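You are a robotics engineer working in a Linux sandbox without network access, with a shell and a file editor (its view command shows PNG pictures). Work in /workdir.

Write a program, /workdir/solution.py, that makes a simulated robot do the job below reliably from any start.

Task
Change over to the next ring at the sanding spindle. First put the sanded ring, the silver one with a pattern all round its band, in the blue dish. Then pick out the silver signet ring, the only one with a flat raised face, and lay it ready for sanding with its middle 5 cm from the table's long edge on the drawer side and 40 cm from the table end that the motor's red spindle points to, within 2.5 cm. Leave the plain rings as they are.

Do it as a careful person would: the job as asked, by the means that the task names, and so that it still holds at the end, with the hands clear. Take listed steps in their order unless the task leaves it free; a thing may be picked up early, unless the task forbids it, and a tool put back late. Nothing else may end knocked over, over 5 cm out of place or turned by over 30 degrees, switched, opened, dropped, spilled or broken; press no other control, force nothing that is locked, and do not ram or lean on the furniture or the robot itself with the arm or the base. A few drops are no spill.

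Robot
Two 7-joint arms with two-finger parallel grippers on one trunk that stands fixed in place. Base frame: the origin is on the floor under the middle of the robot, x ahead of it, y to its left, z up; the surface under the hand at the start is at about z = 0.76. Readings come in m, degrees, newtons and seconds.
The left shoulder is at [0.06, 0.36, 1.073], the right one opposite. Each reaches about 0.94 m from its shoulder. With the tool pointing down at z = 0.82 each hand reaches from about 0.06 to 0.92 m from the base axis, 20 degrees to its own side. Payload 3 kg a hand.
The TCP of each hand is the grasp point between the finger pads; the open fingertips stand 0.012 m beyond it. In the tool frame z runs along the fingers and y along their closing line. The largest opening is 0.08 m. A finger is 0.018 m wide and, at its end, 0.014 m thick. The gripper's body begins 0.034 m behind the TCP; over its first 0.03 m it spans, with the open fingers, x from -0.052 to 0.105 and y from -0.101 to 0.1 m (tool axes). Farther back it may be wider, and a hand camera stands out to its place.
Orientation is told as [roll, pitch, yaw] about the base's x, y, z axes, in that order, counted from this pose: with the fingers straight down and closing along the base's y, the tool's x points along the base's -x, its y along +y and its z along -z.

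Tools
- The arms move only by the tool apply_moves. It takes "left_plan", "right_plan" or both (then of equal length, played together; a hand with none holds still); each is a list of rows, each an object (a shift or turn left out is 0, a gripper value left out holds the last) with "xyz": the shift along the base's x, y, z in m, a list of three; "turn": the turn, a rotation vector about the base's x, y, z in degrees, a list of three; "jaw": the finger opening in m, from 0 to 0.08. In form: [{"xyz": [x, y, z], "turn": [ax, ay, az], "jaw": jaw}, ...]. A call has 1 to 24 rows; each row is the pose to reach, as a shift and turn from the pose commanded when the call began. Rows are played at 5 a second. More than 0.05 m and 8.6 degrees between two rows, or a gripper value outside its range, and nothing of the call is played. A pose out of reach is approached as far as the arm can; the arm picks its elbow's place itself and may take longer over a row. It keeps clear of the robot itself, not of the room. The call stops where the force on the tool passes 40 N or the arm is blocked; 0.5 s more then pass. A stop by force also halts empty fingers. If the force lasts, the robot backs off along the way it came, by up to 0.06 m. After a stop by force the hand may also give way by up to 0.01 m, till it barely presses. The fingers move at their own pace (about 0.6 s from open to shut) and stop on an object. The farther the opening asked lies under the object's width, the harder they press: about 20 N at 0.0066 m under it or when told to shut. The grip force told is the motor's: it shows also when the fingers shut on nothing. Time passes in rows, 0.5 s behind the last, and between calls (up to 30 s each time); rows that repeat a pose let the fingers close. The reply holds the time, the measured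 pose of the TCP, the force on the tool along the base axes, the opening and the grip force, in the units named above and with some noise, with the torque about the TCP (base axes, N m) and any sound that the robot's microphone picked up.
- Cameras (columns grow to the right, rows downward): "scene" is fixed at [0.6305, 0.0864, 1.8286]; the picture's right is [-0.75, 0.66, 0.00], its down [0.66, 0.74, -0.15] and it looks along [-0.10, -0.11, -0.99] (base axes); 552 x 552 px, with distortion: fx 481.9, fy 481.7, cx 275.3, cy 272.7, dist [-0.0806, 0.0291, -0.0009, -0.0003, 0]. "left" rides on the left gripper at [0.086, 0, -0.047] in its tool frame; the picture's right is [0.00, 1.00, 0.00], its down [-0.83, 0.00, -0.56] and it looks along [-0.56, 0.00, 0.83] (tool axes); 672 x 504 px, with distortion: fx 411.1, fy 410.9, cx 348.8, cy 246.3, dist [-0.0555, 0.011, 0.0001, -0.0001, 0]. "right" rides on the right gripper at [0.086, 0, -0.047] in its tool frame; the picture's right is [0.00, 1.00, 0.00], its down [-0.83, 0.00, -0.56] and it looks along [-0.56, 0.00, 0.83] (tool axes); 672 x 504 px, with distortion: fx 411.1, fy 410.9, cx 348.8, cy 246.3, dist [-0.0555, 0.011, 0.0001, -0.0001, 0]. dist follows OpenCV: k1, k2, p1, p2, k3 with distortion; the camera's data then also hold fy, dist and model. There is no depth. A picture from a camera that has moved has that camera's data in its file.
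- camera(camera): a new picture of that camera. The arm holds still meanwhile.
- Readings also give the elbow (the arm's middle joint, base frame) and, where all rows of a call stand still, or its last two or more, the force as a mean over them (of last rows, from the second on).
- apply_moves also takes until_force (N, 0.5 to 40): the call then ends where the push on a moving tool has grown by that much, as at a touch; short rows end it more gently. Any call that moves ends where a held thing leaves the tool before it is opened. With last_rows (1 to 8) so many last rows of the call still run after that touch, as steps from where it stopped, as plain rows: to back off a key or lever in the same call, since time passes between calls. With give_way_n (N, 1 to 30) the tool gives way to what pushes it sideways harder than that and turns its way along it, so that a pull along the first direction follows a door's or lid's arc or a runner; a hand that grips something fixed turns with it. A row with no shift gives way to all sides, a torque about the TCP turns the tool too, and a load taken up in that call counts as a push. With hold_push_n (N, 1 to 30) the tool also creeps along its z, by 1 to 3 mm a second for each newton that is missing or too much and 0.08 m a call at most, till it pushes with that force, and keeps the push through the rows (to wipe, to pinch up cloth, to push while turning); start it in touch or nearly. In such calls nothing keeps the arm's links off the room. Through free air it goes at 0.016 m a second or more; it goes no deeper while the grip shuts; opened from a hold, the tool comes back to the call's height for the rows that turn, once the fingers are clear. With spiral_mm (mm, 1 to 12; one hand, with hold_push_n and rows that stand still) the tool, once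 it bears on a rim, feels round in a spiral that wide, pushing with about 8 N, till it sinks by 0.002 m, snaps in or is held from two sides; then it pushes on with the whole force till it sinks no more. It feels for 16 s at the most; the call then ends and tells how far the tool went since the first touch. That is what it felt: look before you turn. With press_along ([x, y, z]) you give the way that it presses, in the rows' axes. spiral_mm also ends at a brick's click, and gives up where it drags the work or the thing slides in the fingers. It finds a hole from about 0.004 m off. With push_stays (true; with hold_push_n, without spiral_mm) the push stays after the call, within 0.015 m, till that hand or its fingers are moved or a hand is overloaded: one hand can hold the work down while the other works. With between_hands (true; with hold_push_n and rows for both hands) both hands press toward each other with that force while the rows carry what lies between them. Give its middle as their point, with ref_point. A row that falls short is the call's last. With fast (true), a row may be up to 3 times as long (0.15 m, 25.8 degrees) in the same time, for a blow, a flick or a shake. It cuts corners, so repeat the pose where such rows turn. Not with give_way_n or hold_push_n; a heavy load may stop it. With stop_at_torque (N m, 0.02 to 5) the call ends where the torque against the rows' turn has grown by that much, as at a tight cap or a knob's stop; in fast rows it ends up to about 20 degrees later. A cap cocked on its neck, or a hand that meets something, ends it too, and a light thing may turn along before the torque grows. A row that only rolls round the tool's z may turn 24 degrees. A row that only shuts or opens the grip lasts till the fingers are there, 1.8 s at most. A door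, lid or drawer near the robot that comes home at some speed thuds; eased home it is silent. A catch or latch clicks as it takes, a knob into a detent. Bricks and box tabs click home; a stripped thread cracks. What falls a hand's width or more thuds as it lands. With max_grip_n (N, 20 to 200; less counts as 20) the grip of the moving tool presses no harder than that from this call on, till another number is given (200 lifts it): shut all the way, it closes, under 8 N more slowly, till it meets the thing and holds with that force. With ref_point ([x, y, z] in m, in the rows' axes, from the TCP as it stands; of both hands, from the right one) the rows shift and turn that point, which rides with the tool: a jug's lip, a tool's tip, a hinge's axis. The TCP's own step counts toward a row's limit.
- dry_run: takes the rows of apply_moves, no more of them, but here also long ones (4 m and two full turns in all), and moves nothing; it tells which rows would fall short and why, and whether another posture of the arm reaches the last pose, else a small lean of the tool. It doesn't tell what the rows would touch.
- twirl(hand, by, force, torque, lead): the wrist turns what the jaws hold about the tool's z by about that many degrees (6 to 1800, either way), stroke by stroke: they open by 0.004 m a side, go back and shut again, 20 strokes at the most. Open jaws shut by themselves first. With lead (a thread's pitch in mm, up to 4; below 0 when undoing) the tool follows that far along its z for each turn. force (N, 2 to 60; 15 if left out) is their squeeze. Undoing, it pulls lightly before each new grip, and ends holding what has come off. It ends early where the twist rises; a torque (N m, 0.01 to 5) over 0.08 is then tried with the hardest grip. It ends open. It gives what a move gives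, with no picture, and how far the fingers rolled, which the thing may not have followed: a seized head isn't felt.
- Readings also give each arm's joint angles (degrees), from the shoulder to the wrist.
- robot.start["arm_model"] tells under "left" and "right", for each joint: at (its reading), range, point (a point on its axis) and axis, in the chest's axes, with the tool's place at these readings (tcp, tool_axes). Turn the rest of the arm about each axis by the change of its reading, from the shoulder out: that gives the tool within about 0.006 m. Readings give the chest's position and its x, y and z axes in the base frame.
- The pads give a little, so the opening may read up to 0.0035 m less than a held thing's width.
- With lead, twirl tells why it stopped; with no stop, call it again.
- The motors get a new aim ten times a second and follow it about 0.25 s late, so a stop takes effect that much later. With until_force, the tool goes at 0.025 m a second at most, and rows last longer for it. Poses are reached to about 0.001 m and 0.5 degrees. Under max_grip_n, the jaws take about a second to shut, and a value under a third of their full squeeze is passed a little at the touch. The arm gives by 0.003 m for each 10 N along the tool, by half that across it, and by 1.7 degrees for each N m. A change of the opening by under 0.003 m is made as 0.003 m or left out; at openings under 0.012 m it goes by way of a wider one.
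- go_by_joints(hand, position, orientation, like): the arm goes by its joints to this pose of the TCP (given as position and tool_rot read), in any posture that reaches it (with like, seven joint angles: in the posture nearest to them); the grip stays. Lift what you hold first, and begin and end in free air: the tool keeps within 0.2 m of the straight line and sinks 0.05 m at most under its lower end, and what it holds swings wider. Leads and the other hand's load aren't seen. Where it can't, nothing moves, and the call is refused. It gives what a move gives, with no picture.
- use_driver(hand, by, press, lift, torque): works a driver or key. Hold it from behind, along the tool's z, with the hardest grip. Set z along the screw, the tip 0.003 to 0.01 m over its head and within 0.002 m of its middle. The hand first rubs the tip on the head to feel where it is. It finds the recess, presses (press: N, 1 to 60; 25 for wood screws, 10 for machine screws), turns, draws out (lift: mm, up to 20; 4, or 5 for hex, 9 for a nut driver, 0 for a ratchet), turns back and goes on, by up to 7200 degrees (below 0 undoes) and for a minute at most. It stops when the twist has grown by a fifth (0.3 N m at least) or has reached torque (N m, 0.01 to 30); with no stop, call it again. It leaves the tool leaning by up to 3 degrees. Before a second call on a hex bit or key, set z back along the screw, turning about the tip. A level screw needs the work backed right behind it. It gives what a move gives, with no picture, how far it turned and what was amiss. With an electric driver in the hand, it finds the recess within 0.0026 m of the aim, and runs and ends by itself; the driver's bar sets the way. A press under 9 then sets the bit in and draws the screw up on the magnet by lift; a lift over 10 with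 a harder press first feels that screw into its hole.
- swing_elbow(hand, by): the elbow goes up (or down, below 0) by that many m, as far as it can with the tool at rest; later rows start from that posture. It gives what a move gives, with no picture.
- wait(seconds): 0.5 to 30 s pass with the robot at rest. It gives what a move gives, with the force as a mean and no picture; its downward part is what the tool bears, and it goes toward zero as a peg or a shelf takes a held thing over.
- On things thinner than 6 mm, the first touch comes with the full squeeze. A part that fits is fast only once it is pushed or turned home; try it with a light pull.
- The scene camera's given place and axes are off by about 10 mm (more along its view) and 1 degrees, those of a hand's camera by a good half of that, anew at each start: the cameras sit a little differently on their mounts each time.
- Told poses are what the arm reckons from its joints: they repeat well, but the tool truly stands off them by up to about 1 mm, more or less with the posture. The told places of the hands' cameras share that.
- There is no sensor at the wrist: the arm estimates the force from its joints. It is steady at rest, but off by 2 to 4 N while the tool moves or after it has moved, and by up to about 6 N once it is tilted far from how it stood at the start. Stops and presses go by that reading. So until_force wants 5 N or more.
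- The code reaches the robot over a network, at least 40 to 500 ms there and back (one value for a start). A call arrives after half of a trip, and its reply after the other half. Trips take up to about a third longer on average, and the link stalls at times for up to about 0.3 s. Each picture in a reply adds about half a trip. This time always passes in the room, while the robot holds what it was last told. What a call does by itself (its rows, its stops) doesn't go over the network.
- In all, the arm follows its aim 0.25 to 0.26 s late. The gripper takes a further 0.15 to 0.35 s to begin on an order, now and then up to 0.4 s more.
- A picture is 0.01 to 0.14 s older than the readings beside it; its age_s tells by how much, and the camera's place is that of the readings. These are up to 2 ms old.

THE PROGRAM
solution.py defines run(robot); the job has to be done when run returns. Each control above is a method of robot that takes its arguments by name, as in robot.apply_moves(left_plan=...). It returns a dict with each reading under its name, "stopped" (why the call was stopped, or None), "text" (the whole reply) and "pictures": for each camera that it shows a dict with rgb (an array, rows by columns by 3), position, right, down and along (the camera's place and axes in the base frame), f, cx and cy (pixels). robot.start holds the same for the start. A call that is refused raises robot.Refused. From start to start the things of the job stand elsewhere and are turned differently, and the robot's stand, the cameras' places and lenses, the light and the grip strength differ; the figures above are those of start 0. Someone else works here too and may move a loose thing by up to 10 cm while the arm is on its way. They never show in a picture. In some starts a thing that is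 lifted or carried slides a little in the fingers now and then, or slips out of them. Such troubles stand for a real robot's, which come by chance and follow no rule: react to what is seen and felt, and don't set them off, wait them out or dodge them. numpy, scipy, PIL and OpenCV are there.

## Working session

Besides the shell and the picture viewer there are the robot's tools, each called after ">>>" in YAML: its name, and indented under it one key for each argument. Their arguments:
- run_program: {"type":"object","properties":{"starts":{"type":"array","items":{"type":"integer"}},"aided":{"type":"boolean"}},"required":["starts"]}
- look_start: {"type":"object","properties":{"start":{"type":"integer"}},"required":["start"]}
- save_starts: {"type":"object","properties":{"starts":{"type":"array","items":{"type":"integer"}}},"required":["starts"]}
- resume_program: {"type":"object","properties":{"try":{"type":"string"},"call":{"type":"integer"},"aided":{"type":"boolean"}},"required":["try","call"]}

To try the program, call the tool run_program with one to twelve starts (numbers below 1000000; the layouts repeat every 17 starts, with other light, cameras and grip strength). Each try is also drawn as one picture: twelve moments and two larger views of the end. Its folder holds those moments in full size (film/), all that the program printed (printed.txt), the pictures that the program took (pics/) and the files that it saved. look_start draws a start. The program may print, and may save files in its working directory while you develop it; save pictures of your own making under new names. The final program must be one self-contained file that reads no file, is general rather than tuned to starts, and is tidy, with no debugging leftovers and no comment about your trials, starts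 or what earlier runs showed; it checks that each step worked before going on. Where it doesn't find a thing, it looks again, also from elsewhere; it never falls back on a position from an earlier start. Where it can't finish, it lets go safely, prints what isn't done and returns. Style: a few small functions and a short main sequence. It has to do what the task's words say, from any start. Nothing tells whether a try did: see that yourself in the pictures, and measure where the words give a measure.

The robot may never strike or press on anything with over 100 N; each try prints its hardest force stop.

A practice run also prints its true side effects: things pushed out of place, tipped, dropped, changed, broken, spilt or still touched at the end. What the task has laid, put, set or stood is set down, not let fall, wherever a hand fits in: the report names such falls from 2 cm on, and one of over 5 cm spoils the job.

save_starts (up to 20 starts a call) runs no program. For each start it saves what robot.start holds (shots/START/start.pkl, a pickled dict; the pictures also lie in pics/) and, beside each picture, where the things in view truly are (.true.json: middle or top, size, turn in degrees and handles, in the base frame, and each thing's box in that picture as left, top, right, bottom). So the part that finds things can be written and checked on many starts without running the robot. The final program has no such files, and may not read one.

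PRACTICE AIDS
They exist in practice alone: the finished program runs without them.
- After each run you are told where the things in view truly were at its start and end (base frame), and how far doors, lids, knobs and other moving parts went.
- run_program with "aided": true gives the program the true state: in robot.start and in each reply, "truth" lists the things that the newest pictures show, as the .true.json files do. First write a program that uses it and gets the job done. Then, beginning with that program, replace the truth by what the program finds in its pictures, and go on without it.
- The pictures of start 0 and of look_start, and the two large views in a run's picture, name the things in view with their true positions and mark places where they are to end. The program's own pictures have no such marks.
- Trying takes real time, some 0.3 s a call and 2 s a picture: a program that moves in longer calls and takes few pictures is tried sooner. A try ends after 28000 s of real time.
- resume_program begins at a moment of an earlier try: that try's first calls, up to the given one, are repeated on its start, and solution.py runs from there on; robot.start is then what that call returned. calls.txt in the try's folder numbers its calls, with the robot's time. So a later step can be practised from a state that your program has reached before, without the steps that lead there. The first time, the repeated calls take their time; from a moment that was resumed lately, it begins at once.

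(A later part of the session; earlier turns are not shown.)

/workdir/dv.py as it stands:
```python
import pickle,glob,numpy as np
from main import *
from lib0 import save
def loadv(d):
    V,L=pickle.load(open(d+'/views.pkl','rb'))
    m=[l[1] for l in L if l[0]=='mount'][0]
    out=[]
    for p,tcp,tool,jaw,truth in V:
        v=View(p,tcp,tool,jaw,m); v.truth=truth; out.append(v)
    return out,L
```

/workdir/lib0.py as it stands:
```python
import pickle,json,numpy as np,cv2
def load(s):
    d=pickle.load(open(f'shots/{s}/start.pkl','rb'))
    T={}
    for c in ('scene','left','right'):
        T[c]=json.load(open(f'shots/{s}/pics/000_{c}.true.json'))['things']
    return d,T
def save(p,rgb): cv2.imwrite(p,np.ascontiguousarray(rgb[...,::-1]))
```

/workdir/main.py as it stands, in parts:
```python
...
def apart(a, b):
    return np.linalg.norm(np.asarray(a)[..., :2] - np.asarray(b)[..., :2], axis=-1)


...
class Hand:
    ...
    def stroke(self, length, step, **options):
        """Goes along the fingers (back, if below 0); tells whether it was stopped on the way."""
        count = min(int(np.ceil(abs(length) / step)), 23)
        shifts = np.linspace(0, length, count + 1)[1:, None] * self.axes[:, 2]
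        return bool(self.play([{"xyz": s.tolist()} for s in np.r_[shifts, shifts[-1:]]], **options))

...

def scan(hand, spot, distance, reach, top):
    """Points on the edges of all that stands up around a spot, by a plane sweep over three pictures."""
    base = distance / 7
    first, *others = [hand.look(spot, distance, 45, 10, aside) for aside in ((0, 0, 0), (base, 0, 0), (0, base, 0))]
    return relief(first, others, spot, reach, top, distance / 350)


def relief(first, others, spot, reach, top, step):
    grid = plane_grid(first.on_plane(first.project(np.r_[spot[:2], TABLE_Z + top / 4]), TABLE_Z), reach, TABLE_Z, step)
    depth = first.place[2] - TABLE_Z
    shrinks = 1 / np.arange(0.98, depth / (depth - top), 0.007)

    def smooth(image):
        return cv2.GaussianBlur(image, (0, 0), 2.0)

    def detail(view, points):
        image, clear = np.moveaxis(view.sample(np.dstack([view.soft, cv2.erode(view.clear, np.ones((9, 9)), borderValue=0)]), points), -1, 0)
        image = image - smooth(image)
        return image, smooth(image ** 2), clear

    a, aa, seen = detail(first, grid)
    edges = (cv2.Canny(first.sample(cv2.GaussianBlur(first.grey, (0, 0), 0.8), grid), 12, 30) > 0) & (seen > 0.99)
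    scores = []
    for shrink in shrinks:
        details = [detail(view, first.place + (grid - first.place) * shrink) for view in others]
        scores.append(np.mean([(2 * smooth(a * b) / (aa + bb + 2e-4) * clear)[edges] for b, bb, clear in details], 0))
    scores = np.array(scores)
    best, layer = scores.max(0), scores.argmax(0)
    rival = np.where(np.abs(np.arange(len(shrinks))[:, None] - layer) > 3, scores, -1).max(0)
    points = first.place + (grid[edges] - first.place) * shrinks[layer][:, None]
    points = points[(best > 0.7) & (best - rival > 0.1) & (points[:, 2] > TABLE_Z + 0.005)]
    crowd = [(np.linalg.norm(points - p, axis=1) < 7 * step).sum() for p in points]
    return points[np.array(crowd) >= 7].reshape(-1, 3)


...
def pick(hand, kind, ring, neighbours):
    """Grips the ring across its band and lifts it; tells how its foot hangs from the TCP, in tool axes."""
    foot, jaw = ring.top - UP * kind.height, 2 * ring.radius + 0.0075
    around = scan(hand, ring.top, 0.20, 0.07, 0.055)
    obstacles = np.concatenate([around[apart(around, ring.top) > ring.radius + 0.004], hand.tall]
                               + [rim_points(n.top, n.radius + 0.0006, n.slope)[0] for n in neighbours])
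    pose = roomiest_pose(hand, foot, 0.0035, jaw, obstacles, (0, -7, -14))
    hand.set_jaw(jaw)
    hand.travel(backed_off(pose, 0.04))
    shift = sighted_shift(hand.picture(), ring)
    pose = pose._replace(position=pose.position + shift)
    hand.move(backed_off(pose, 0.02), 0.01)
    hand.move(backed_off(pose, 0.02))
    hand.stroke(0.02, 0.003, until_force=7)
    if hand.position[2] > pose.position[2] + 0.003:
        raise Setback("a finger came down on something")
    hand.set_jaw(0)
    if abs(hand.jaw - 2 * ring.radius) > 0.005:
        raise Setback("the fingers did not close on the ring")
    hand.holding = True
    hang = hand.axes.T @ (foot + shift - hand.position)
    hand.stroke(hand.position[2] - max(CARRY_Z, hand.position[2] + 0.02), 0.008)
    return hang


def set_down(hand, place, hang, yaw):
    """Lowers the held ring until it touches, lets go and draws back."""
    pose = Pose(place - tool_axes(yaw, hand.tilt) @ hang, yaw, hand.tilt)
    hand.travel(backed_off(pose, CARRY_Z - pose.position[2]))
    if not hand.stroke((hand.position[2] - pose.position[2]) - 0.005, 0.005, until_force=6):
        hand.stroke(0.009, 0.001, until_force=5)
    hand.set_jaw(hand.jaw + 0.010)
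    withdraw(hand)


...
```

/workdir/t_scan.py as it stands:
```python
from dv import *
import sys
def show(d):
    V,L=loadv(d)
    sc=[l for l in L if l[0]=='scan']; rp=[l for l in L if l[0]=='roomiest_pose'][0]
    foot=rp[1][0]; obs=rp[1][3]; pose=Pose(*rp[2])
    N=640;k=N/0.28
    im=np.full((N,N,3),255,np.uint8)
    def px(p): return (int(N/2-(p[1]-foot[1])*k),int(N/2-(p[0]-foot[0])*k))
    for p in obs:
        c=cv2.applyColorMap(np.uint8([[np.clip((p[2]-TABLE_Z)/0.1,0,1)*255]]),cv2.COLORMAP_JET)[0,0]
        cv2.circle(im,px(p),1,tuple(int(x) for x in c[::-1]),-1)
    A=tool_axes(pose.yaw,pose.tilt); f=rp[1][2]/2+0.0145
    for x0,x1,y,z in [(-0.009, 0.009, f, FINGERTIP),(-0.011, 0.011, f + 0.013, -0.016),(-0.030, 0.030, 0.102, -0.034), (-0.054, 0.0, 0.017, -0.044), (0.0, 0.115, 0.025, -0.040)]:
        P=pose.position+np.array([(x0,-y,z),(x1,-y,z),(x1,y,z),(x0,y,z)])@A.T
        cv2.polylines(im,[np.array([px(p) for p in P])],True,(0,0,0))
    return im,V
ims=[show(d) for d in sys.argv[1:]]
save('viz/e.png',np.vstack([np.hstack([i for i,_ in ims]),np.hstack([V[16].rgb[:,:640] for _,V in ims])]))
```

```bash
cd /workdir && python3 - <<'E'
from dv import *
for d in ('runs/008_start7',):
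    V,L=loadv(d); last=None
    for i,v in enumerate(V):
        for t in v.truth or []:
            if t['name'] in('dust tray','upper newspaper sheet'):
                k=(t['name'],t['centre'],t.get('yaw'),t.get('own_corners',[0])[0])
                if i>=23: print(d,i,np.round(v.tcp,3),k)
E
tail -22 runs/008_start7/log.txt | cut -c1-220; grep -E "mv#(5[0-9]) " runs/008_start6/log.txt | cut -c1-200
```

```text
runs/008_start7 23 [0.368 0.104 0.9  ] ('upper newspaper sheet', [0.54, 0.218, 0.761], None, [0.343, 0.385, 0.761])
runs/008_start7 23 [0.368 0.104 0.9  ] ('dust tray', [0.529, 0.279, 0.783], -87.0, 0)
runs/008_start7 24 [ 0.695 -0.083  0.855] ('upper newspaper sheet', [0.54, 0.218, 0.761], None, [0.343, 0.385, 0.761])
runs/008_start7 27 [ 0.694 -0.055  0.882] ('upper newspaper sheet', [0.54, 0.218, 0.761], None, [0.343, 0.385, 0.761])
runs/008_start7 28 [ 0.674 -0.076  0.883] ('upper newspaper sheet', [0.54, 0.218, 0.761], None, [0.343, 0.385, 0.761])
runs/008_start7 29 [ 0.673 -0.035  0.882] ('upper newspaper sheet', [0.54, 0.218, 0.761], None, [0.343, 0.385, 0.761])
runs/008_start7 30 [ 0.697 -0.051  0.819] ('upper newspaper sheet', [0.54, 0.218, 0.761], None, [0.343, 0.385, 0.761])
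runs/008_start7 31 [0.39  0.092 0.854] ('upper newspaper sheet', [0.538, 0.218, 0.761], None, [0.346, 0.39, 0.761])
runs/008_start7 31 [0.39  0.092 0.854] ('dust tray', [0.528, 0.28, 0.783], -89.0, 0)
runs/008_start7 32 [0.392 0.084 0.856] ('upper newspaper sheet', [0.538, 0.218, 0.761], None, [0.346, 0.39, 0.761])
runs/008_start7 32 [0.392 0.084 0.856] ('dust tray', [0.528, 0.28, 0.783], -89.0, 0)
runs/008_start7 33 [0.398 0.08  0.854] ('upper newspaper sheet', [0.538, 0.218, 0.761], None, [0.346, 0.39, 0.761])
runs/008_start7 33 [0.398 0.08  0.854] ('dust tray', [0.528, 0.28, 0.783], -89.0, 0)
roomiest_pose (H, [0.6977, -0.0512, 0.7632], 0.0035, 0.02894, arr(2908, 3), (0, -7, -14)) -> ([0.6977, -0.0512, 0.7787], 52, 0) [0.1s]
   gaps [ 2.1  7.3 14.3 32.3 46.8 37.3 97.3]
   mv#44 t110.1 5 {} 0.02893544651285466 [0.6733, -0.0352, 0.8818] [-0.1, 10.0, 45.0] w 0.0291 g 0.0 F [0.3, -1.1, 1.4]  
   mv#45 t111.3 3 {}  [0.6973, -0.0512, 0.8194] [-0.1, 0.1, 51.7] w 0.0291 g 0.0 F [0.4, -0.9, 1.8]  
sighted_shift (V30, Ring([0.6977, -0.0512, 0.7727] r10.7 s0.20 q0.56 p0.007)) -> [0.0004, 0.0002, 0.0] [0.0s]
   mv#46 t112.8 4 {}  [0.6983, -0.0507, 0.7986] [0.0, 0.1, 52.2] w 0.0291 g 0.0 F [2.8, 2.3, 1.4]  
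   mv#47 t113.8 2 {}  [0.6983, -0.0507, 0.7987] [0.0, 0.1, 52.2] w 0.0291 g 0.1 F [2.8, 2.3, 1.5]  
   mv#48 t116.0 8 {'until_force': 7}  [0.6987, -0.0511, 0.7781] [0.0, 0.1, 52.2] w 0.0291 g 0.0 F [0.5, -0.1, 1.0]  
   mv#49 t118.0 5 {} 0.0 [0.6987, -0.0511, 0.7783] [0.0, 0.1, 52.2] w 0.0214 g 35.9 F [0.2, -0.1, 1.4]  
   mv#50 t119.5 5 {}  [0.6982, -0.0509, 0.809] [0.0, 0.1, 52.2] w 0.0214 g 35.8 F [3.4, 1.5, 0.2]  
pick (H, signet ring, Ring([0.6977, -0.0512, 0.7727] r10.7 s0.20 q0.56 p0.007), (Ring([0.7019, -0.0839, 0.7734] r11.1 s0.02 q0.69 p0.009), Ring([0.6958, -0 -> [0.0002, 0.0005, 0.0151] [1.3s]
roomiest_pose (H, [0.4, 0.09, 0.761], 0.0035, 0.034, arr(1648, 3), (0.1)) -> ([0.4, 0.09, 0.7765], 44, 0.1) [0.0s]
   gaps [22.7 25.1 29.2 31.1 36.2 55.4 77. ]
   mv#51 t122.4 10 {}  [0.4006, 0.0901, 0.809] [0.1, 0.1, 44.1] w 0.0214 g 36.1 F [2.3, -0.9, 0.8]  
   mv#52 t124.4 7 {'until_force': 6}  [0.4004, 0.0896, 0.7817] [-0.2, -0.3, 43.6] w 0.0214 g 35.6 F [2.0, 0.5, 0.9]  
   mv#53 t127.0 10 {'until_force': 5}  [0.4006, 0.0896, 0.7744] [-0.2, -0.3, 43.6] w 0.0214 g 36.3 F [2.0, 0.1, 1.5] stopped in row 10 (right hand): the force on the tool changed by as much as was asked; the commanded po
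   mv#54 t128.9 5 {} 0.0314 [0.4006, 0.0897, 0.7743] [-0.2, -0.3, 43.6] w 0.0314 g 0.1 F [1.7, 0.3, 1.1]  
   mv#56 t133.1 5 {} 0.08 [0.3997, 0.0896, 0.8908] [-0.2, -0.3, 43.6] w 0.08 g 0.1 F [0.9, -0.2, 0.7]  
set_down (H, [0.4, 0.09, 0.761], [0.0002, 0.0005, 0.0151], 44) -> None [0.0s]
      TRUTH mid-size cast silver signet ring ((0.401, 0.089, 0.765), 6)
inspect (H, [0.3997, 0.0896, 0.8908]) -> ((Ring([0.4766, 0.0869, 0.7698] r10.9 s0.01 q0.88 p0.013), Ring([0.4999, 0.1463, 0.768] r10.0 s0.02 q0.75 p0.007), Ring([0.4515, 0.0985, 0.771] r10.5 s0.04 q0.62 p0.010), Ring([0.
   mv#61 t143.8 5 {} 0.08 [0.3971, 0.0807, 0.8914] [-0.3, 0.2, 80.1] w 0.08 g 0.0 F [3.4, 2.0, 0.0]  
   mv#50 t134.8 5 {}  [0.7059, -0.1078, 0.8083] [0.2, -13.6, 136.0] w 0.0218 g 37.7 F [-0.8, -1.3, -0.6]  
   mv#51 t138.4 14 {}  [0.3914, 0.0314, 0.8097] [-0.2, -14.1, 44.1] w 0.0218 g 37.0 F [-1.1, -0.3, -0.7]  
   mv#52 t140.5 7 {'until_force': 6}  [0.397, 0.0359, 0.7826] [-0.2, -14.1, 44.2] w 0.0218 g 36.6 F [-1.3, -1.6, 0.4]  
   mv#53 t142.8 10 {'until_force': 5}  [0.3984, 0.0375, 0.777] [-0.2, -14.2, 43.7] w 0.0218 g 37.3 F [-1.0, -1.1, 1.2] stopped in row 8 (right hand): the force on the tool changed by as much as was as
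   mv#54 t144.9 5 {} 0.0318 [0.3974, 0.0367, 0.7769] [-0.2, -14.2, 43.7] w 0.0317 g 0.0 F [-1.1, -1.1, 0.6]  
   mv#56 t149.4 5 {} 0.08 [0.3767, 0.0179, 0.8872] [-0.2, -14.2, 43.7] w 0.0799 g 0.1 F [-0.7, -1.6, -0.4]  
```

```bash
cd /workdir && python3 t_scan.py runs/008_start1 runs/008_start5 runs/008_start4
```

```text
(no output)
```

View /workdir/viz/e.png

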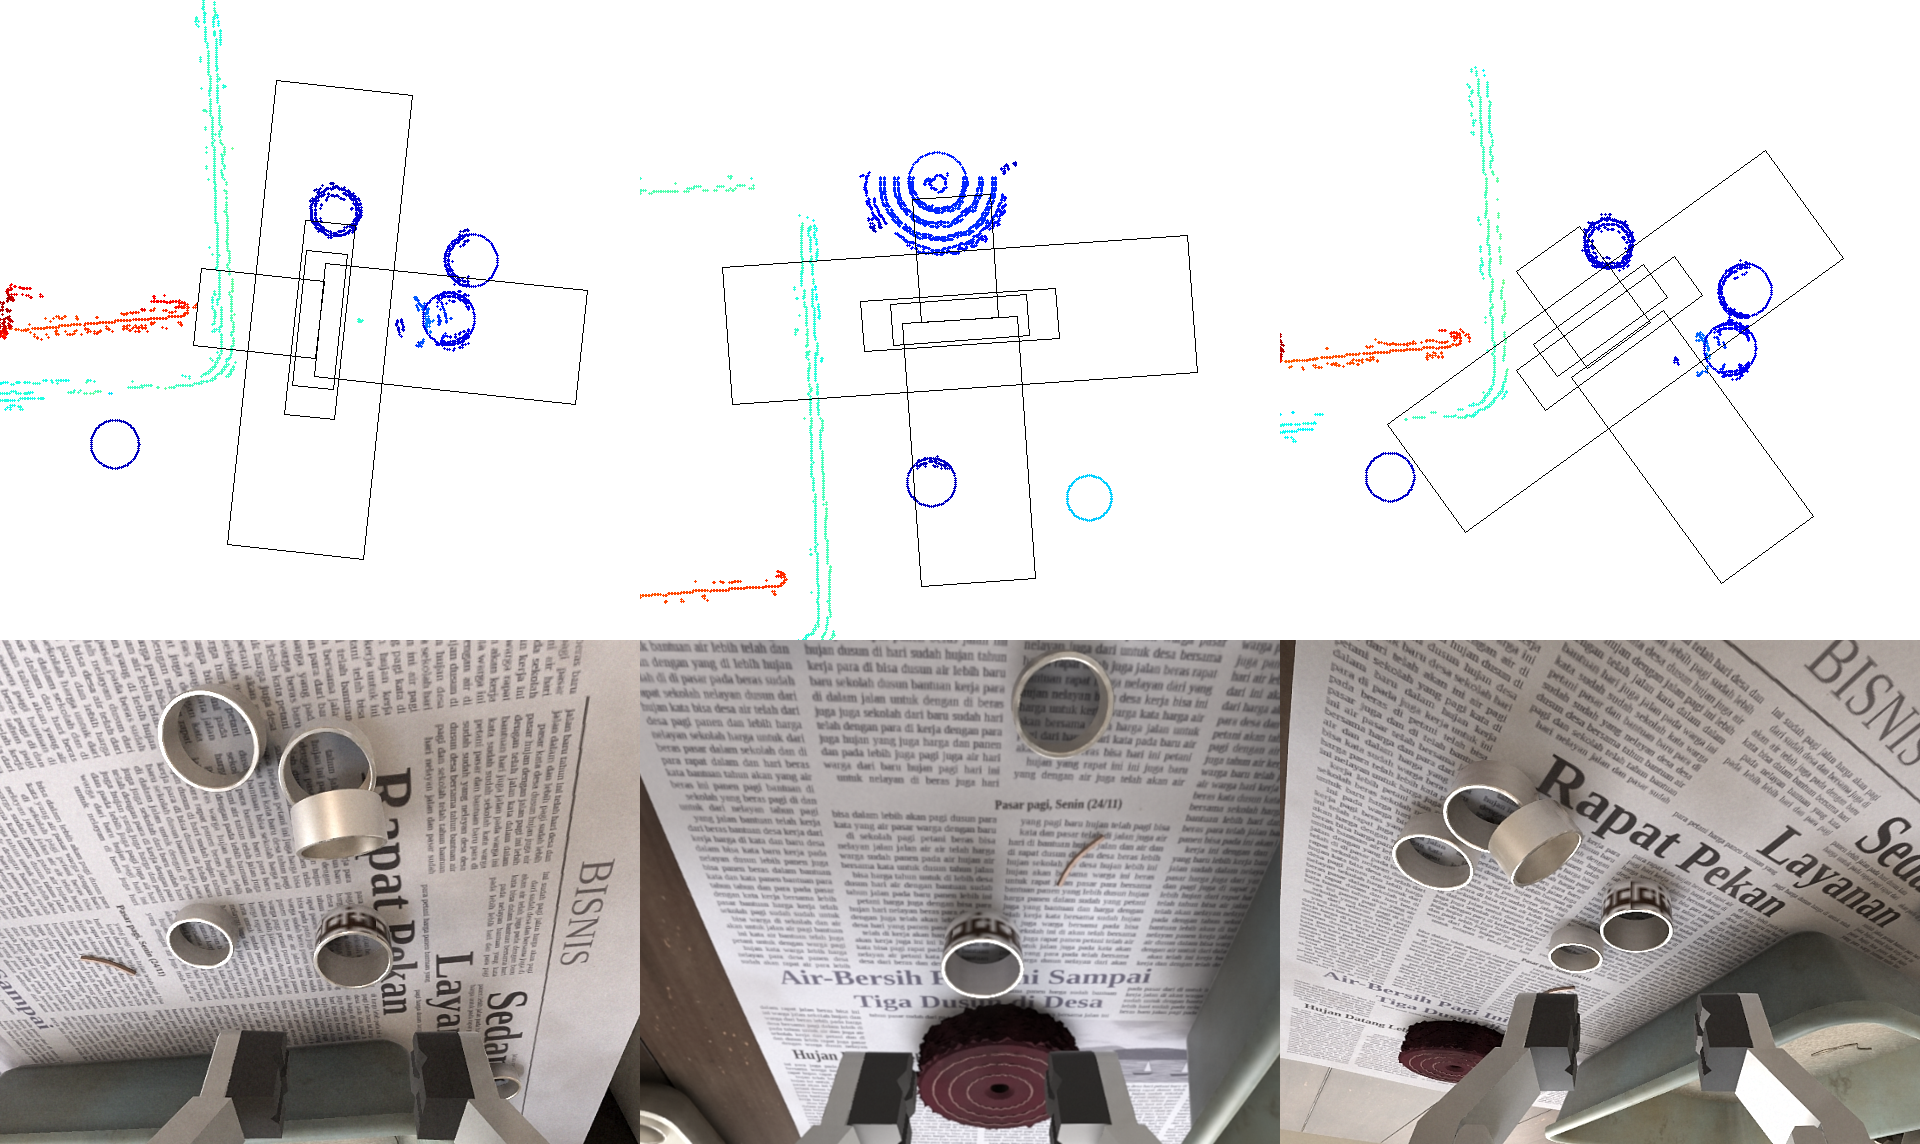

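```bash
cd /workdir && python3 - <<'E'
from dv import *
from scipy.sparse.csgraph import connected_components
from scipy.spatial import cKDTree
for d in sorted(glob.glob('runs/00[78]*')):
    V,L=loadv(d)
    sc=[l for l in L if l[0]=='scan']
    for l in sc[1:2]:
        P=l[2]; step=l[1][1]/350
        t=cKDTree(P); n,lab=connected_components(t.sparse_distance_matrix(t,7*step)>0)
        print(d,[(int((lab==k).sum()),np.round((P[lab==k].mean(0)-l[1][0]*[1,1,0]-[0,0,.761])*1e3).astype(int).tolist()) for k in range(n) if (lab==k).sum()<40])
E
```

```text
runs/007_start0 [(15, [-15, 40, 45]), (12, [-6, -48, 15]), (16, [-1, -41, 10]), (20, [5, -61, 18]), (17, [7, -13, 23]), (10, [27, 38, 44])]
runs/007_start1 [(39, [-6, -39, 8]), (23, [-10, -45, 21]), (9, [-9, -8, 25]), (9, [-7, 41, 46])]
runs/007_start2 [(15, [-23, -45, 19]), (29, [-19, -34, 8]), (10, [-12, -55, 16])]
runs/008_start1 [(1, [-10, -43, 8]), (14, [-10, -44, 19]), (24, [-3, -35, 8]), (8, [-8, -8, 23]), (9, [0, -18, 42])]
runs/008_start3 [(1, [-3, -55, 5]), (13, [-4, -53, 16]), (7, [6, -43, 5]), (19, [41, 36, 42])]
runs/008_start4 [(13, [-23, -45, 21]), (8, [-18, -33, 10])]
runs/008_start5 [(32, [66, -21, 8])]
runs/008_start6 [(19, [-34, 34, 45]), (17, [-30, -55, 20]), (21, [-25, -45, 10]), (16, [-9, -63, 10]), (2, [-6, 34, 44]), (5, [7, 35, 44])]
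runs/008_start7 [(16, [-32, 38, 42]), (39, [-19, -63, 14]), (15, [-25, -51, 14]), (15, [-18, -42, 8]), (22, [-4, -62, 9]), (10, [11, -6, 23]), (30, [35, 38, 43])]
runs/008_start8 [(33, [19, -31, 8])]
```

```bash
cd /workdir && python3 - <<'E'
s=open('main.py').read()
def rep(a,b):
    global s
    assert s.count(a)==1,(s.count(a),a)
    s=s.replace(a,b)
rep('''    around = scan(hand, ring.top, 0.20, 0.07, 0.055)
    obstacles = np.concatenate([around[apart(around, ring.top) > ring.radius + 0.004], hand.tall]
''','''    around = scan(hand, (foot + ring.top) / 2, 0.20, 0.07, 0.055, spare=0.016)
    obstacles = np.concatenate([around[apart(around, ring.top) > ring.radius + 0.004], hand.tall]
''')
rep('def scan(hand, spot, distance, reach, top):','def scan(hand, spot, distance, reach, top, spare=0.0):')
rep('''    return relief(first, others, spot, reach, top, distance / 350)
''','''    points = relief(first, others, spot, reach, top, distance / 350)
    rays = points - first.place
    return points[np.linalg.norm(np.cross(rays, spot - first.place), axis=1) >= spare * np.linalg.norm(rays, axis=1)]
''')
rep('''by a plane sweep over three pictures."""''','''but for the sight lines within `spare` of it."""''')
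rep('''def relief(first, others, spot, reach, top, step):
''','''def relief(first, others, spot, reach, top, step):
    """Ranges the first view's edges by sweeping a level plane up until the other views match it."""
''')
rep('''        hand.stroke(0.009, 0.001, until_force=5)
''','''        hand.stroke(0.009, 0.001, until_force=5)
    hand.stroke(-0.0018, 0.002)
''')
open('main.py','w').write(s)
E
cat main.py dbg.py > solution.py
```

```text
(no output)
```

>>> run_program:
  starts: [111,112,113,114,115,116,117,118]
  aided: true

```text
start 111: the program ran to its end; ended at 147 s after 97 calls; force stops 0; side effects: none; picture: runs/009_start111/film.png
truly, at the start (base frame, m): large patterned polished silver ring middle [0.607, 0.074, 0.767], turned -42.0 degrees; dish for sanded rings middle [0.817, -0.283, 0.769], turned -40.0 degrees; mid-size cast silver signet ring middle [0.747, -0.101, 0.769], turned -140.0 degrees; newspaper before the tray top [0.44, 0.1, 0.762], turned -90.0 degrees; sanding spindle middle [0.511, 0.268, 0.845], turned to 0.0 degrees (shut 0.0, open 360.0); brown wire scrap middle [0.495, 0.207, 0.765], turned -90.0 degrees; small narrow plain cast silver ring middle [0.452, 0.192, 0.764], turned -90.0 degrees; mid-size wide plain polished silver ring middle [0.505, 0.059, 0.772], turned -167.0 degrees; small narrow plain cast silver ring middle [0.553, 0.096, 0.765], turned -90.0 degrees; mid-size wide plain polished silver ring middle [0.506, 0.047, 0.766], turned 147.0 degrees; wire scrap middle [0.5, 0.249, 0.765], turned -90.0 degrees; dust tray middle [0.579, 0.229, 0.783], turned -87.0 degrees; upper newspaper sheet middle [0.59, 0.168, 0.761], its own corners [[0.393, 0.335, 0.761], [0.402, -0.009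, 0.765], [0.787, 0.0, 0.764], [0.778, 0.345, 0.766]], 100% lying open; brown wire scrap middle [0.593, 0.109, 0.762], turned -90.0 degrees; mid-size wide plain cast silver ring middle [0.532, 0.037, 0.765], turned -90.0 degrees; lower newspaper sheet middle [0.592, 0.19, 0.76], its own corners [[0.395, 0.341, 0.76], [0.419, 0.012, 0.76], [0.788, 0.039, 0.761], [0.764, 0.369, 0.761]], 100% lying open
truly, at the end (base frame, m): large patterned polished silver ring middle [0.817, -0.278, 0.771], turned -114.0 degrees; dish for sanded rings middle [0.817, -0.283, 0.769], turned -40.0 degrees; mid-size cast silver signet ring middle [0.446, 0.039, 0.765], turned -147.0 degrees; newspaper before the tray top [0.44, 0.1, 0.762], turned -90.0 degrees; mid-size wide plain polished silver ring middle [0.505, 0.059, 0.772], turned -167.0 degrees; mid-size wide plain polished silver ring middle [0.507, 0.046, 0.766], turned 147.0 degrees; mid-size wide plain cast silver ring middle [0.532, 0.036, 0.765], turned -90.0 degrees; small narrow plain cast silver ring middle [0.553, 0.096, 0.765], turned -90.0 degrees; paint brush middle [0.515, -0.095, 0.768], turned 6.0 degrees; small narrow plain cast silver ring middle [0.452, 0.192, 0.764], turned -90.0 degrees; brown wire scrap middle [0.593, 0.109, 0.762], turned -90.0 degrees; brown wire scrap middle [0.495, 0.206, 0.765], turned -90.0 degrees; upper newspaper sheet middle [0.59, 0.168, 0.761], its own corners [[0.393, 0.335, 0.761], [0.403, -0.01, 0.766], [0.787, 0.0, 0.764], [0.777, 0.345, 0.766]], 100% lying open; sanding spindle middle [0.511, 0.268, 0.845], turned to 0.0 degrees (shut 0.0, open 360.0); lower newspaper sheet middle [0.592, 0.19, 0.76], its own corners [[0.394, 0.34, 0.76], [0.42, 0.011, 0.76], [0.789,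 0.04, 0.761], [0.763, 0.369, 0.761]], 100% lying open; wire scrap middle [0.5, 0.248, 0.765], turned -90.0 degrees
truly, parts that move: sanding spindle turns from 0 (shut) to 360 (open) degrees: 0 at the start, 0 to 0 on the way, 0 at the end; kitchen scale tare button slides from 0 (shut) to 2 (open) mm: -0 at the start, -0 to -0 on the way, -0 at the end
Done.

start 112: the program ran to its end; ended at 158 s after 96 calls; force stops 0; side effects: none; picture: runs/009_start112/film.png
truly, at the start (base frame, m): large patterned polished silver ring middle [0.51, 0.129, 0.767], turned -117.0 degrees; dish for sanded rings middle [0.707, -0.257, 0.769], turned 98.0 degrees; mid-size cast silver signet ring middle [0.647, -0.051, 0.769], turned -140.0 degrees; newspaper before the tray top [0.34, 0.15, 0.762], turned -90.0 degrees; red polishing mop middle [0.585, 0.144, 0.769], turned -90.0 degrees; kitchen scale middle [0.44, -0.21, 0.769], turned -94.0 degrees; dust tray middle [0.479, 0.279, 0.783], turned -87.0 degrees; sanding spindle middle [0.411, 0.318, 0.845], turned to 0.0 degrees (shut 0.0, open 360.0); lower newspaper sheet middle [0.492, 0.24, 0.76], its own corners [[0.295, 0.391, 0.76], [0.32, 0.062, 0.76], [0.688, 0.089, 0.761], [0.664, 0.418, 0.761]], 100% lying open; upper newspaper sheet middle [0.49, 0.218, 0.761], its own corners [[0.293, 0.385, 0.761], [0.302, 0.041, 0.765], [0.687, 0.05, 0.764], [0.678, 0.395, 0.766]], 100% lying open; small narrow plain cast silver ring middle [0.453, 0.146, 0.765], turned -90.0 degrees; large wide plain cast silver ring middle [0.652, -0.083, 0.769], turned -73.0 degrees; paint brush middle [0.415, -0.045, 0.768], turned 6.0 degrees; small narrow plain cast silver ring middle [0.646, -0.018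, 0.768], turned 153.0 degrees; casting dish middle [0.665, -0.05, 0.769], turned -86.0 degrees; mid-size wide plain cast silver ring middle [0.432, 0.087, 0.765], turned -90.0 degrees
truly, at the end (base frame, m): large patterned polished silver ring middle [0.712, -0.254, 0.771], turned 165.0 degrees; dish for sanded rings middle [0.707, -0.257, 0.769], turned 98.0 degrees; mid-size cast silver signet ring middle [0.349, 0.091, 0.765], turned -180.0 degrees; newspaper before the tray top [0.34, 0.15, 0.762], turned -90.0 degrees; mid-size wide plain polished silver ring middle [0.405, 0.109, 0.772], turned -167.0 degrees; mid-size wide plain polished silver ring middle [0.406, 0.097, 0.766], turned 147.0 degrees; mid-size wide plain cast silver ring middle [0.432, 0.087, 0.765], turned -90.0 degrees; small narrow plain cast silver ring middle [0.453, 0.146, 0.765], turned -90.0 degrees; paint brush middle [0.415, -0.045, 0.768], turned 6.0 degrees; small narrow plain cast silver ring middle [0.352, 0.242, 0.764], turned -90.0 degrees; brown wire scrap middle [0.493, 0.159, 0.762], turned -90.0 degrees; upper newspaper sheet middle [0.49, 0.218, 0.761], its own corners [[0.293, 0.385, 0.761], [0.302, 0.041, 0.765], [0.687, 0.05, 0.764], [0.678, 0.395, 0.766]], 100% lying open; sanding spindle middle [0.411, 0.318, 0.845], turned to 0.0 degrees (shut 0.0, open 360.0); lower newspaper sheet middle [0.492, 0.24, 0.76], its own corners [[0.295, 0.391, 0.76], [0.32, 0.062, 0.76], [0.688, 0.089, 0.761], [0.664, 0.418, 0.761]], 100% lying open; wire scrap middle [0.4, 0.298, 0.765], turned -90.0 degrees; dust tray middle [0.479, 0.279, 0.783], turned -87.0 degrees
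truly, parts that move: sanding spindle turns from 0 (shut) to 360 (open) degrees: 0 at the start, 0 to 0 on the way, 0 at the end; kitchen scale tare button slides from 0 (shut) to 2 (open) mm: -0 at the start, -0 to -0 on the way, -0 at the end
Done.

start 113: the program ran to its end; ended at 115 s after 61 calls; force stops 0; side effects: none; picture: runs/009_start113/film.png
truly, at the start (base frame, m): large patterned polished silver ring middle [0.42, 0.15, 0.767], turned -90.0 degrees; dish for sanded rings middle [0.669, -0.235, 0.769], turned -124.0 degrees; mid-size cast silver signet ring middle [0.647, -0.051, 0.769], turned -140.0 degrees; newspaper before the tray top [0.34, 0.15, 0.762], turned -90.0 degrees; sanding spindle middle [0.411, 0.318, 0.845], turned to 0.0 degrees (shut 0.0, open 360.0); dust tray middle [0.479, 0.279, 0.783], turned -87.0 degrees; lower newspaper sheet middle [0.492, 0.24, 0.76], its own corners [[0.295, 0.391, 0.76], [0.32, 0.062, 0.76], [0.688, 0.089, 0.761], [0.664, 0.418, 0.761]], 100% lying open; kitchen scale middle [0.44, -0.21, 0.769], turned -94.0 degrees; upper newspaper sheet middle [0.49, 0.218, 0.761], its own corners [[0.293, 0.385, 0.761], [0.302, 0.041, 0.765], [0.687, 0.05, 0.764], [0.678, 0.395, 0.766]], 100% lying open; red polishing mop middle [0.585, 0.144, 0.769], turned -90.0 degrees; large wide plain cast silver ring middle [0.652, -0.083, 0.769], turned -73.0 degrees; small narrow plain cast silver ring middle [0.453, 0.146, 0.765], turned -90.0 degrees; kitchen scale tare button middle [0.35, -0.259, 0.779], slid to -0.0 (shut 0.0, open 0.002); casting dish middle [0.665, -0.05, 0.769], turned -86.0 degrees; small narrow plain cast silver ring middle [0.646, -0.018, 0.768], turned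 153.0 degrees; small narrow plain cast silver ring middle [0.352, 0.242, 0.764], turned -90.0 degrees
truly, at the end (base frame, m): large patterned polished silver ring middle [0.667, -0.257, 0.771], turned -119.0 degrees; dish for sanded rings middle [0.671, -0.235, 0.769], turned -124.0 degrees; mid-size cast silver signet ring middle [0.647, -0.051, 0.769], turned -140.0 degrees; newspaper before the tray top [0.34, 0.15, 0.762], turned -90.0 degrees; large wide plain cast silver ring middle [0.652, -0.083, 0.769], turned -73.0 degrees; kitchen scale middle [0.44, -0.21, 0.769], turned -94.0 degrees; casting dish middle [0.665, -0.05, 0.769], turned -86.0 degrees; small narrow plain cast silver ring middle [0.646, -0.018, 0.768], turned 153.0 degrees; kitchen scale tare button middle [0.35, -0.259, 0.779], slid to -0.0 (shut 0.0, open 0.002); paint brush middle [0.415, -0.045, 0.768], turned 6.0 degrees; sanding spindle middle [0.411, 0.318, 0.845], turned to 0.0 degrees (shut 0.0, open 360.0); mid-size wide plain cast silver ring middle [0.432, 0.087, 0.765], turned -90.0 degrees; red polishing mop middle [0.585, 0.144, 0.769], turned -90.0 degrees; mid-size wide plain polished silver ring middle [0.406, 0.096, 0.766], turned 147.0 degrees
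truly, parts that move: sanding spindle turns from 0 (shut) to 360 (open) degrees: 0 at the start, 0 to 0 on the way, 0 at the end; kitchen scale tare button slides from 0 (shut) to 2 (open) mm: -0 at the start, -0 to -0 on the way, -0 at the end
Not done: put the patterned ring in the blue dish and lay the signet ring ready (the blue dish was not found).

start 114: the program ran to its end; ended at 174 s after 98 calls; force stops 0; side effects: none; picture: runs/009_start114/film.png
truly, at the start (base frame, m): large patterned polished silver ring middle [0.52, 0.2, 0.767], turned -90.0 degrees; dish for sanded rings middle [0.813, -0.182, 0.769], turned 74.0 degrees; mid-size cast silver signet ring middle [0.747, -0.001, 0.769], turned -140.0 degrees; newspaper before the tray top [0.44, 0.2, 0.762], turned -90.0 degrees; sanding spindle middle [0.511, 0.368, 0.845], turned to 0.0 degrees (shut 0.0, open 360.0); dust tray middle [0.579, 0.329, 0.783], turned -87.0 degrees; wire scrap middle [0.555, 0.378, 0.765], turned -90.0 degrees; kitchen scale middle [0.54, -0.16, 0.769], turned -94.0 degrees; lower newspaper sheet middle [0.592, 0.29, 0.76], its own corners [[0.395, 0.441, 0.76], [0.42, 0.112, 0.76], [0.788, 0.139, 0.761], [0.764, 0.468, 0.761]], 100% lying open; upper newspaper sheet middle [0.59, 0.268, 0.761], its own corners [[0.393, 0.435, 0.761], [0.402, 0.091, 0.765], [0.787, 0.1, 0.764], [0.778, 0.445, 0.766]], 100% lying open; brown wire scrap middle [0.495, 0.307, 0.765], turned -90.0 degrees; wire scrap middle [0.5, 0.348, 0.765], turned -90.0 degrees; wire scrap middle [0.496, 0.372, 0.765], turned -90.0 degrees; kitchen scale tare button middle [0.45, -0.209, 0.779], slid to -0.0 (shut 0.0, open 0.002); wire scrap middle [0.498, 0.385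, 0.765], turned -90.0 degrees; brown wire scrap middle [0.593, 0.209, 0.762], turned -90.0 degrees
truly, at the end (base frame, m): large patterned polished silver ring middle [0.82, -0.178, 0.771], turned -120.0 degrees; dish for sanded rings middle [0.813, -0.182, 0.769], turned 74.0 degrees; mid-size cast silver signet ring middle [0.451, 0.142, 0.765], turned 128.0 degrees; newspaper before the tray top [0.44, 0.2, 0.762], turned -90.0 degrees; mid-size wide plain polished silver ring middle [0.505, 0.158, 0.772], turned -167.0 degrees; mid-size wide plain polished silver ring middle [0.507, 0.145, 0.766], turned 147.0 degrees; mid-size wide plain cast silver ring middle [0.532, 0.137, 0.765], turned -90.0 degrees; paint brush middle [0.515, 0.005, 0.768], turned 6.0 degrees; small narrow plain cast silver ring middle [0.553, 0.196, 0.765], turned -90.0 degrees; small narrow plain cast silver ring middle [0.452, 0.292, 0.764], turned -90.0 degrees; brown wire scrap middle [0.593, 0.209, 0.762], turned -90.0 degrees; brown wire scrap middle [0.495, 0.307, 0.765], turned -90.0 degrees; upper newspaper sheet middle [0.59, 0.268, 0.761], its own corners [[0.393, 0.435, 0.761], [0.402, 0.091, 0.765], [0.787, 0.1, 0.764], [0.778, 0.445, 0.766]], 100% lying open; sanding spindle middle [0.511, 0.368, 0.845], turned to 0.0 degrees (shut 0.0, open 360.0); lower newspaper sheet middle [0.592, 0.29, 0.76], its own corners [[0.395, 0.441, 0.76], [0.42, 0.112, 0.76], [0.788, 0.139, 0.761], [0.764, 0.468, 0.761]], 100% lying open; wire scrap middle [0.5, 0.348, 0.765], turned -90.0 degrees
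truly, parts that move: sanding spindle turns from 0 (shut) to 360 (open) degrees: 0 at the start, 0 to 0 on the way, 0 at the end; kitchen scale tare button slides from 0 (shut) to 2 (open) mm: -0 at the start, -0 to -0 on the way, -0 at the end
Done.

start 115: the program ran to its end; ended at 90 s after 61 calls; force stops 0; side effects: none; picture: runs/009_start115/film.png
truly, at the start (base frame, m): large patterned polished silver ring middle [0.42, 0.2, 0.767], turned -90.0 degrees; dish for sanded rings middle [0.721, -0.165, 0.769], turned 16.0 degrees; mid-size cast silver signet ring middle [0.647, -0.001, 0.769], turned -140.0 degrees; newspaper before the tray top [0.34, 0.2, 0.762], turned -90.0 degrees; sanding spindle middle [0.411, 0.368, 0.845], turned to 0.0 degrees (shut 0.0, open 360.0); dust tray middle [0.479, 0.329, 0.783], turned -87.0 degrees; small narrow plain cast silver ring middle [0.453, 0.196, 0.765], turned -90.0 degrees; upper newspaper sheet middle [0.49, 0.268, 0.761], its own corners [[0.293, 0.435, 0.761], [0.302, 0.091, 0.765], [0.687, 0.1, 0.764], [0.678, 0.445, 0.766]], 100% lying open; lower newspaper sheet middle [0.492, 0.29, 0.76], its own corners [[0.295, 0.441, 0.76], [0.32, 0.112, 0.76], [0.688, 0.139, 0.761], [0.664, 0.468, 0.761]], 100% lying open; brown wire scrap middle [0.395, 0.307, 0.765], turned -90.0 degrees; brown wire scrap middle [0.493, 0.209, 0.762], turned -90.0 degrees; mid-size wide plain polished silver ring middle [0.405, 0.157, 0.772], turned -168.0 degrees; wire scrap middle [0.4, 0.349, 0.765], turned -90.0 degrees; small narrow plain cast silver ring middle [0.352, 0.292, 0.764], turned -90.0 degrees; wire scrap middle [0.455, 0.378, 0.765], turned -90.0 degrees; mid-size wide plain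 polished silver ring middle [0.406, 0.143, 0.766], turned 148.0 degrees
truly, at the end (base frame, m): large patterned polished silver ring middle [0.712, -0.162, 0.771], turned 148.0 degrees; dish for sanded rings middle [0.722, -0.165, 0.769], turned 16.0 degrees; mid-size cast silver signet ring middle [0.647, -0.001, 0.769], turned -140.0 degrees; newspaper before the tray top [0.34, 0.2, 0.762], turned -90.0 degrees; large wide plain cast silver ring middle [0.652, -0.033, 0.769], turned -73.0 degrees; casting dish middle [0.665, 0.0, 0.769], turned -86.0 degrees; small narrow plain cast silver ring middle [0.646, 0.032, 0.768], turned 153.0 degrees; kitchen scale middle [0.44, -0.16, 0.769], turned -94.0 degrees; paint brush middle [0.415, 0.005, 0.768], turned 6.0 degrees; kitchen scale tare button middle [0.35, -0.209, 0.779], slid to -0.0 (shut 0.0, open 0.002); sanding spindle middle [0.411, 0.368, 0.845], turned to 0.0 degrees (shut 0.0, open 360.0); red polishing mop middle [0.585, 0.194, 0.769], turned -90.0 degrees; mid-size wide plain cast silver ring middle [0.432, 0.137, 0.765], turned -90.0 degrees; wire scrap middle [0.398, 0.385, 0.765], turned -90.0 degrees; wire scrap middle [0.455, 0.378, 0.765], turned -90.0 degrees; mid-size wide plain polished silver ring middle [0.407, 0.145, 0.766], turned 147.0 degrees
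truly, parts that move: sanding spindle turns from 0 (shut) to 360 (open) degrees: 0 at the start, 0 to 0 on the way, 0 at the end; kitchen scale tare button slides from 0 (shut) to 2 (open) mm: -0 at the start, -0 to -0 on the way, -0 at the end
Not done: put the patterned ring in the blue dish and lay the signet ring ready (the blue dish was not found).

start 116: the program ran to its end; ended at 146 s after 97 calls; force stops 0; side effects: none; picture: runs/009_start116/film.png
truly, at the start (base frame, m): large patterned polished silver ring middle [0.47, 0.2, 0.767], turned -90.0 degrees; dish for sanded rings middle [0.698, -0.197, 0.769], turned 165.0 degrees; mid-size cast silver signet ring middle [0.697, -0.001, 0.769], turned -140.0 degrees; newspaper before the tray top [0.39, 0.2, 0.762], turned -90.0 degrees; kitchen scale middle [0.49, -0.16, 0.769], turned -94.0 degrees; sanding spindle middle [0.461, 0.368, 0.845], turned to 0.0 degrees (shut 0.0, open 360.0); small narrow plain cast silver ring middle [0.503, 0.196, 0.765], turned -90.0 degrees; mid-size wide plain polished silver ring middle [0.455, 0.157, 0.772], turned -168.0 degrees; brown wire scrap middle [0.543, 0.209, 0.762], turned -90.0 degrees; upper newspaper sheet middle [0.54, 0.268, 0.761], its own corners [[0.343, 0.436, 0.761], [0.352, 0.091, 0.765], [0.737, 0.1, 0.764], [0.728, 0.445, 0.766]], 100% lying open; paint brush middle [0.465, 0.005, 0.768], turned 6.0 degrees; mid-size wide plain polished silver ring middle [0.456, 0.144, 0.766], turned 148.0 degrees; mid-size wide plain cast silver ring middle [0.482, 0.137, 0.765], turned -90.0 degrees; dust tray middle [0.529, 0.329, 0.783], turned -87.0 degrees; lower newspaper sheet middle [0.542, 0.29, 0.76], its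 own corners [[0.345, 0.441, 0.76], [0.369, 0.112, 0.76], [0.738, 0.139, 0.761], [0.714, 0.469, 0.761]], 100% lying open; brown wire scrap middle [0.445, 0.307, 0.765], turned -90.0 degrees
truly, at the end (base frame, m): large patterned polished silver ring middle [0.702, -0.193, 0.771], turned -120.0 degrees; dish for sanded rings middle [0.698, -0.197, 0.769], turned 165.0 degrees; mid-size cast silver signet ring middle [0.401, 0.141, 0.765], turned 129.0 degrees; newspaper before the tray top [0.39, 0.2, 0.762], turned -90.0 degrees; mid-size wide plain polished silver ring middle [0.454, 0.16, 0.772], turned -167.0 degrees; mid-size wide plain polished silver ring middle [0.455, 0.148, 0.766], turned 147.0 degrees; mid-size wide plain cast silver ring middle [0.48, 0.137, 0.765], turned -90.0 degrees; paint brush middle [0.465, 0.005, 0.768], turned 6.0 degrees; small narrow plain cast silver ring middle [0.502, 0.197, 0.765], turned -90.0 degrees; small narrow plain cast silver ring middle [0.402, 0.294, 0.764], turned -90.0 degrees; brown wire scrap middle [0.542, 0.209, 0.762], turned -90.0 degrees; brown wire scrap middle [0.445, 0.308, 0.765], turned -90.0 degrees; upper newspaper sheet middle [0.54, 0.268, 0.761], its own corners [[0.344, 0.437, 0.761], [0.35, 0.093, 0.765], [0.735, 0.099, 0.764], [0.729, 0.443, 0.766]], 100% lying open; sanding spindle middle [0.461, 0.368, 0.845], turned to 0.0 degrees (shut 0.0, open 360.0); lower newspaper sheet middle [0.541, 0.29, 0.76], its own corners [[0.346, 0.443, 0.76], [0.368, 0.113, 0.76], [0.737, 0.138, 0.761], [0.715, 0.467, 0.761]], 100% lying open; wire scrap middle [0.45, 0.349, 0.765], turned -90.0 degrees
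truly, parts that move: sanding spindle turns from 0 (shut) to 360 (open) degrees: 0 at the start, 0 to 0 on the way, 0 at the end; kitchen scale tare button slides from 0 (shut) to 2 (open) mm: -0 at the start, -0 to -0 on the way, -0 at the end
Done.

start 117: the program ran to its end; ended at 150 s after 97 calls; force stops 0; side effects: none; picture: runs/009_start117/film.png
truly, at the start (base frame, m): large patterned polished silver ring middle [0.524, 0.147, 0.767], turned -162.0 degrees; dish for sanded rings middle [0.677, -0.23, 0.769], turned 48.0 degrees; mid-size cast silver signet ring middle [0.647, -0.051, 0.769], turned -140.0 degrees; newspaper before the tray top [0.34, 0.15, 0.762], turned -90.0 degrees; sanding spindle middle [0.411, 0.318, 0.845], turned to 0.0 degrees (shut 0.0, open 360.0); dust tray middle [0.479, 0.279, 0.783], turned -87.0 degrees; lower newspaper sheet middle [0.492, 0.24, 0.76], its own corners [[0.295, 0.391, 0.76], [0.32, 0.062, 0.76], [0.688, 0.089, 0.761], [0.664, 0.418, 0.761]], 100% lying open; upper newspaper sheet middle [0.49, 0.218, 0.761], its own corners [[0.293, 0.385, 0.761], [0.302, 0.041, 0.765], [0.687, 0.05, 0.764], [0.678, 0.395, 0.766]], 100% lying open; red polishing mop middle [0.585, 0.144, 0.769], turned -90.0 degrees; brown wire scrap middle [0.493, 0.159, 0.762], turned -90.0 degrees; wire scrap middle [0.455, 0.328, 0.765], turned -90.0 degrees; large wide plain cast silver ring middle [0.652, -0.083, 0.769], turned -73.0 degrees; small narrow plain cast silver ring middle [0.453, 0.146, 0.765], turned -90.0 degrees; kitchen scale middle [0.44, -0.21, 0.769], turned -94.0 degrees; casting dish middle [0.665, -0.05, 0.769], turned -86.0 degrees; mid-size wide plain polished silver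 ring middle [0.405, 0.109, 0.772], turned -167.0 degrees
truly, at the end (base frame, m): large patterned polished silver ring middle [0.681, -0.228, 0.771], turned 61.0 degrees; dish for sanded rings middle [0.677, -0.23, 0.769], turned 48.0 degrees; mid-size cast silver signet ring middle [0.35, 0.091, 0.765], turned 132.0 degrees; newspaper before the tray top [0.34, 0.15, 0.762], turned -90.0 degrees; mid-size wide plain polished silver ring middle [0.405, 0.109, 0.772], turned -166.0 degrees; mid-size wide plain polished silver ring middle [0.406, 0.097, 0.766], turned 147.0 degrees; mid-size wide plain cast silver ring middle [0.432, 0.087, 0.765], turned -90.0 degrees; small narrow plain cast silver ring middle [0.453, 0.146, 0.765], turned -90.0 degrees; paint brush middle [0.415, -0.045, 0.768], turned 6.0 degrees; small narrow plain cast silver ring middle [0.352, 0.243, 0.764], turned -90.0 degrees; brown wire scrap middle [0.493, 0.159, 0.762], turned -90.0 degrees; upper newspaper sheet middle [0.49, 0.218, 0.761], its own corners [[0.294, 0.386, 0.761], [0.302, 0.041, 0.765], [0.686, 0.05, 0.764], [0.678, 0.394, 0.766]], 100% lying open; sanding spindle middle [0.411, 0.318, 0.845], turned to 0.0 degrees (shut 0.0, open 360.0); lower newspaper sheet middle [0.492, 0.24, 0.76], its own corners [[0.295, 0.391, 0.76], [0.319, 0.062, 0.76], [0.688, 0.089, 0.761], [0.664, 0.418, 0.761]], 100% lying open; wire scrap middle [0.4, 0.299, 0.765], turned -90.0 degrees; dust tray middle [0.479, 0.279, 0.783], turned -87.0 degrees
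truly, parts that move: sanding spindle turns from 0 (shut) to 360 (open) degrees: 0 at the start, 0 to 0 on the way, 0 at the end; kitchen scale tare button slides from 0 (shut) to 2 (open) mm: -0 at the start, -0 to -0 on the way, -0 at the end
Done.

start 118: the program ran to its end; ended at 125 s after 69 calls; force stops 0; side effects: none; picture: runs/009_start118/film.png
truly, at the start (base frame, m): large patterned polished silver ring middle [0.47, 0.1, 0.767], turned -90.0 degrees; dish for sanded rings middle [0.735, -0.251, 0.769], turned -170.0 degrees; mid-size cast silver signet ring middle [0.697, -0.101, 0.769], turned -140.0 degrees; newspaper before the tray top [0.39, 0.1, 0.762], turned -90.0 degrees; red polishing mop middle [0.635, 0.094, 0.769], turned -90.0 degrees; sanding spindle middle [0.461, 0.268, 0.845], turned to 0.0 degrees (shut 0.0, open 360.0); brown wire scrap middle [0.543, 0.109, 0.762], turned -90.0 degrees; upper newspaper sheet middle [0.54, 0.168, 0.761], its own corners [[0.343, 0.336, 0.761], [0.352, -0.009, 0.765], [0.737, 0.0, 0.764], [0.728, 0.345, 0.766]], 100% lying open; lower newspaper sheet middle [0.542, 0.19, 0.76], its own corners [[0.345, 0.341, 0.76], [0.369, 0.012, 0.76], [0.738, 0.039, 0.761], [0.714, 0.369, 0.761]], 100% lying open; small narrow plain cast silver ring middle [0.503, 0.096, 0.765], turned -90.0 degrees; dust tray middle [0.529, 0.229, 0.783], turned -87.0 degrees; mid-size wide plain cast silver ring middle [0.482, 0.037, 0.765], turned -90.0 degrees; mid-size wide plain polished silver ring middle [0.455, 0.057, 0.772], turned -168.0 degrees; mid-size wide plain polished silver ring middle [0.456, 0.044, 0.766], turned 148.0 degrees; wire scrap middle [0.505, 0.278, 0.765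], turned -90.0 degrees; small narrow plain cast silver ring middle [0.696, -0.068, 0.768], turned 153.0 degrees
truly, at the end (base frame, m): large patterned polished silver ring middle [0.735, -0.251, 0.771], turned -114.0 degrees; dish for sanded rings middle [0.737, -0.251, 0.769], turned -170.0 degrees; mid-size cast silver signet ring middle [0.697, -0.101, 0.769], turned -140.0 degrees; newspaper before the tray top [0.39, 0.1, 0.762], turned -90.0 degrees; large wide plain cast silver ring middle [0.702, -0.133, 0.769], turned -73.0 degrees; casting dish middle [0.715, -0.1, 0.769], turned -86.0 degrees; small narrow plain cast silver ring middle [0.696, -0.068, 0.768], turned 153.0 degrees; kitchen scale middle [0.49, -0.26, 0.769], turned -94.0 degrees; paint brush middle [0.465, -0.095, 0.768], turned 6.0 degrees; kitchen scale tare button middle [0.4, -0.309, 0.779], slid to -0.0 (shut 0.0, open 0.002); red polishing mop middle [0.635, 0.094, 0.769], turned -90.0 degrees; sanding drum middle [0.417, 0.629, 0.77], turned -90.0 degrees; mid-size wide plain cast silver ring middle [0.482, 0.037, 0.765], turned -90.0 degrees; felt wheel middle [0.473, 0.627, 0.766], turned -90.0 degrees; pliers handle middle [0.376, 0.687, 0.765], turned to 0.0 degrees (shut 0.0, open 35.0); long nose pliers middle [0.395, 0.703, 0.765], turned -82.0 degrees
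truly, parts that move: sanding spindle turns from 0 (shut) to 360 (open) degrees: 0 at the start, 0 to 0 on the way, 0 at the end; kitchen scale tare button slides from 0 (shut) to 2 (open) mm: -0 at the start, -0 to -0 on the way, -0 at the end; pliers handle turns from 0 (shut) to 35 (open) degrees: 0 at the start, 0 to 0 on the way, 0 at the end
Not done: put the patterned ring in the blue dish and lay the signet ring ready (the blue dish was not found).
```

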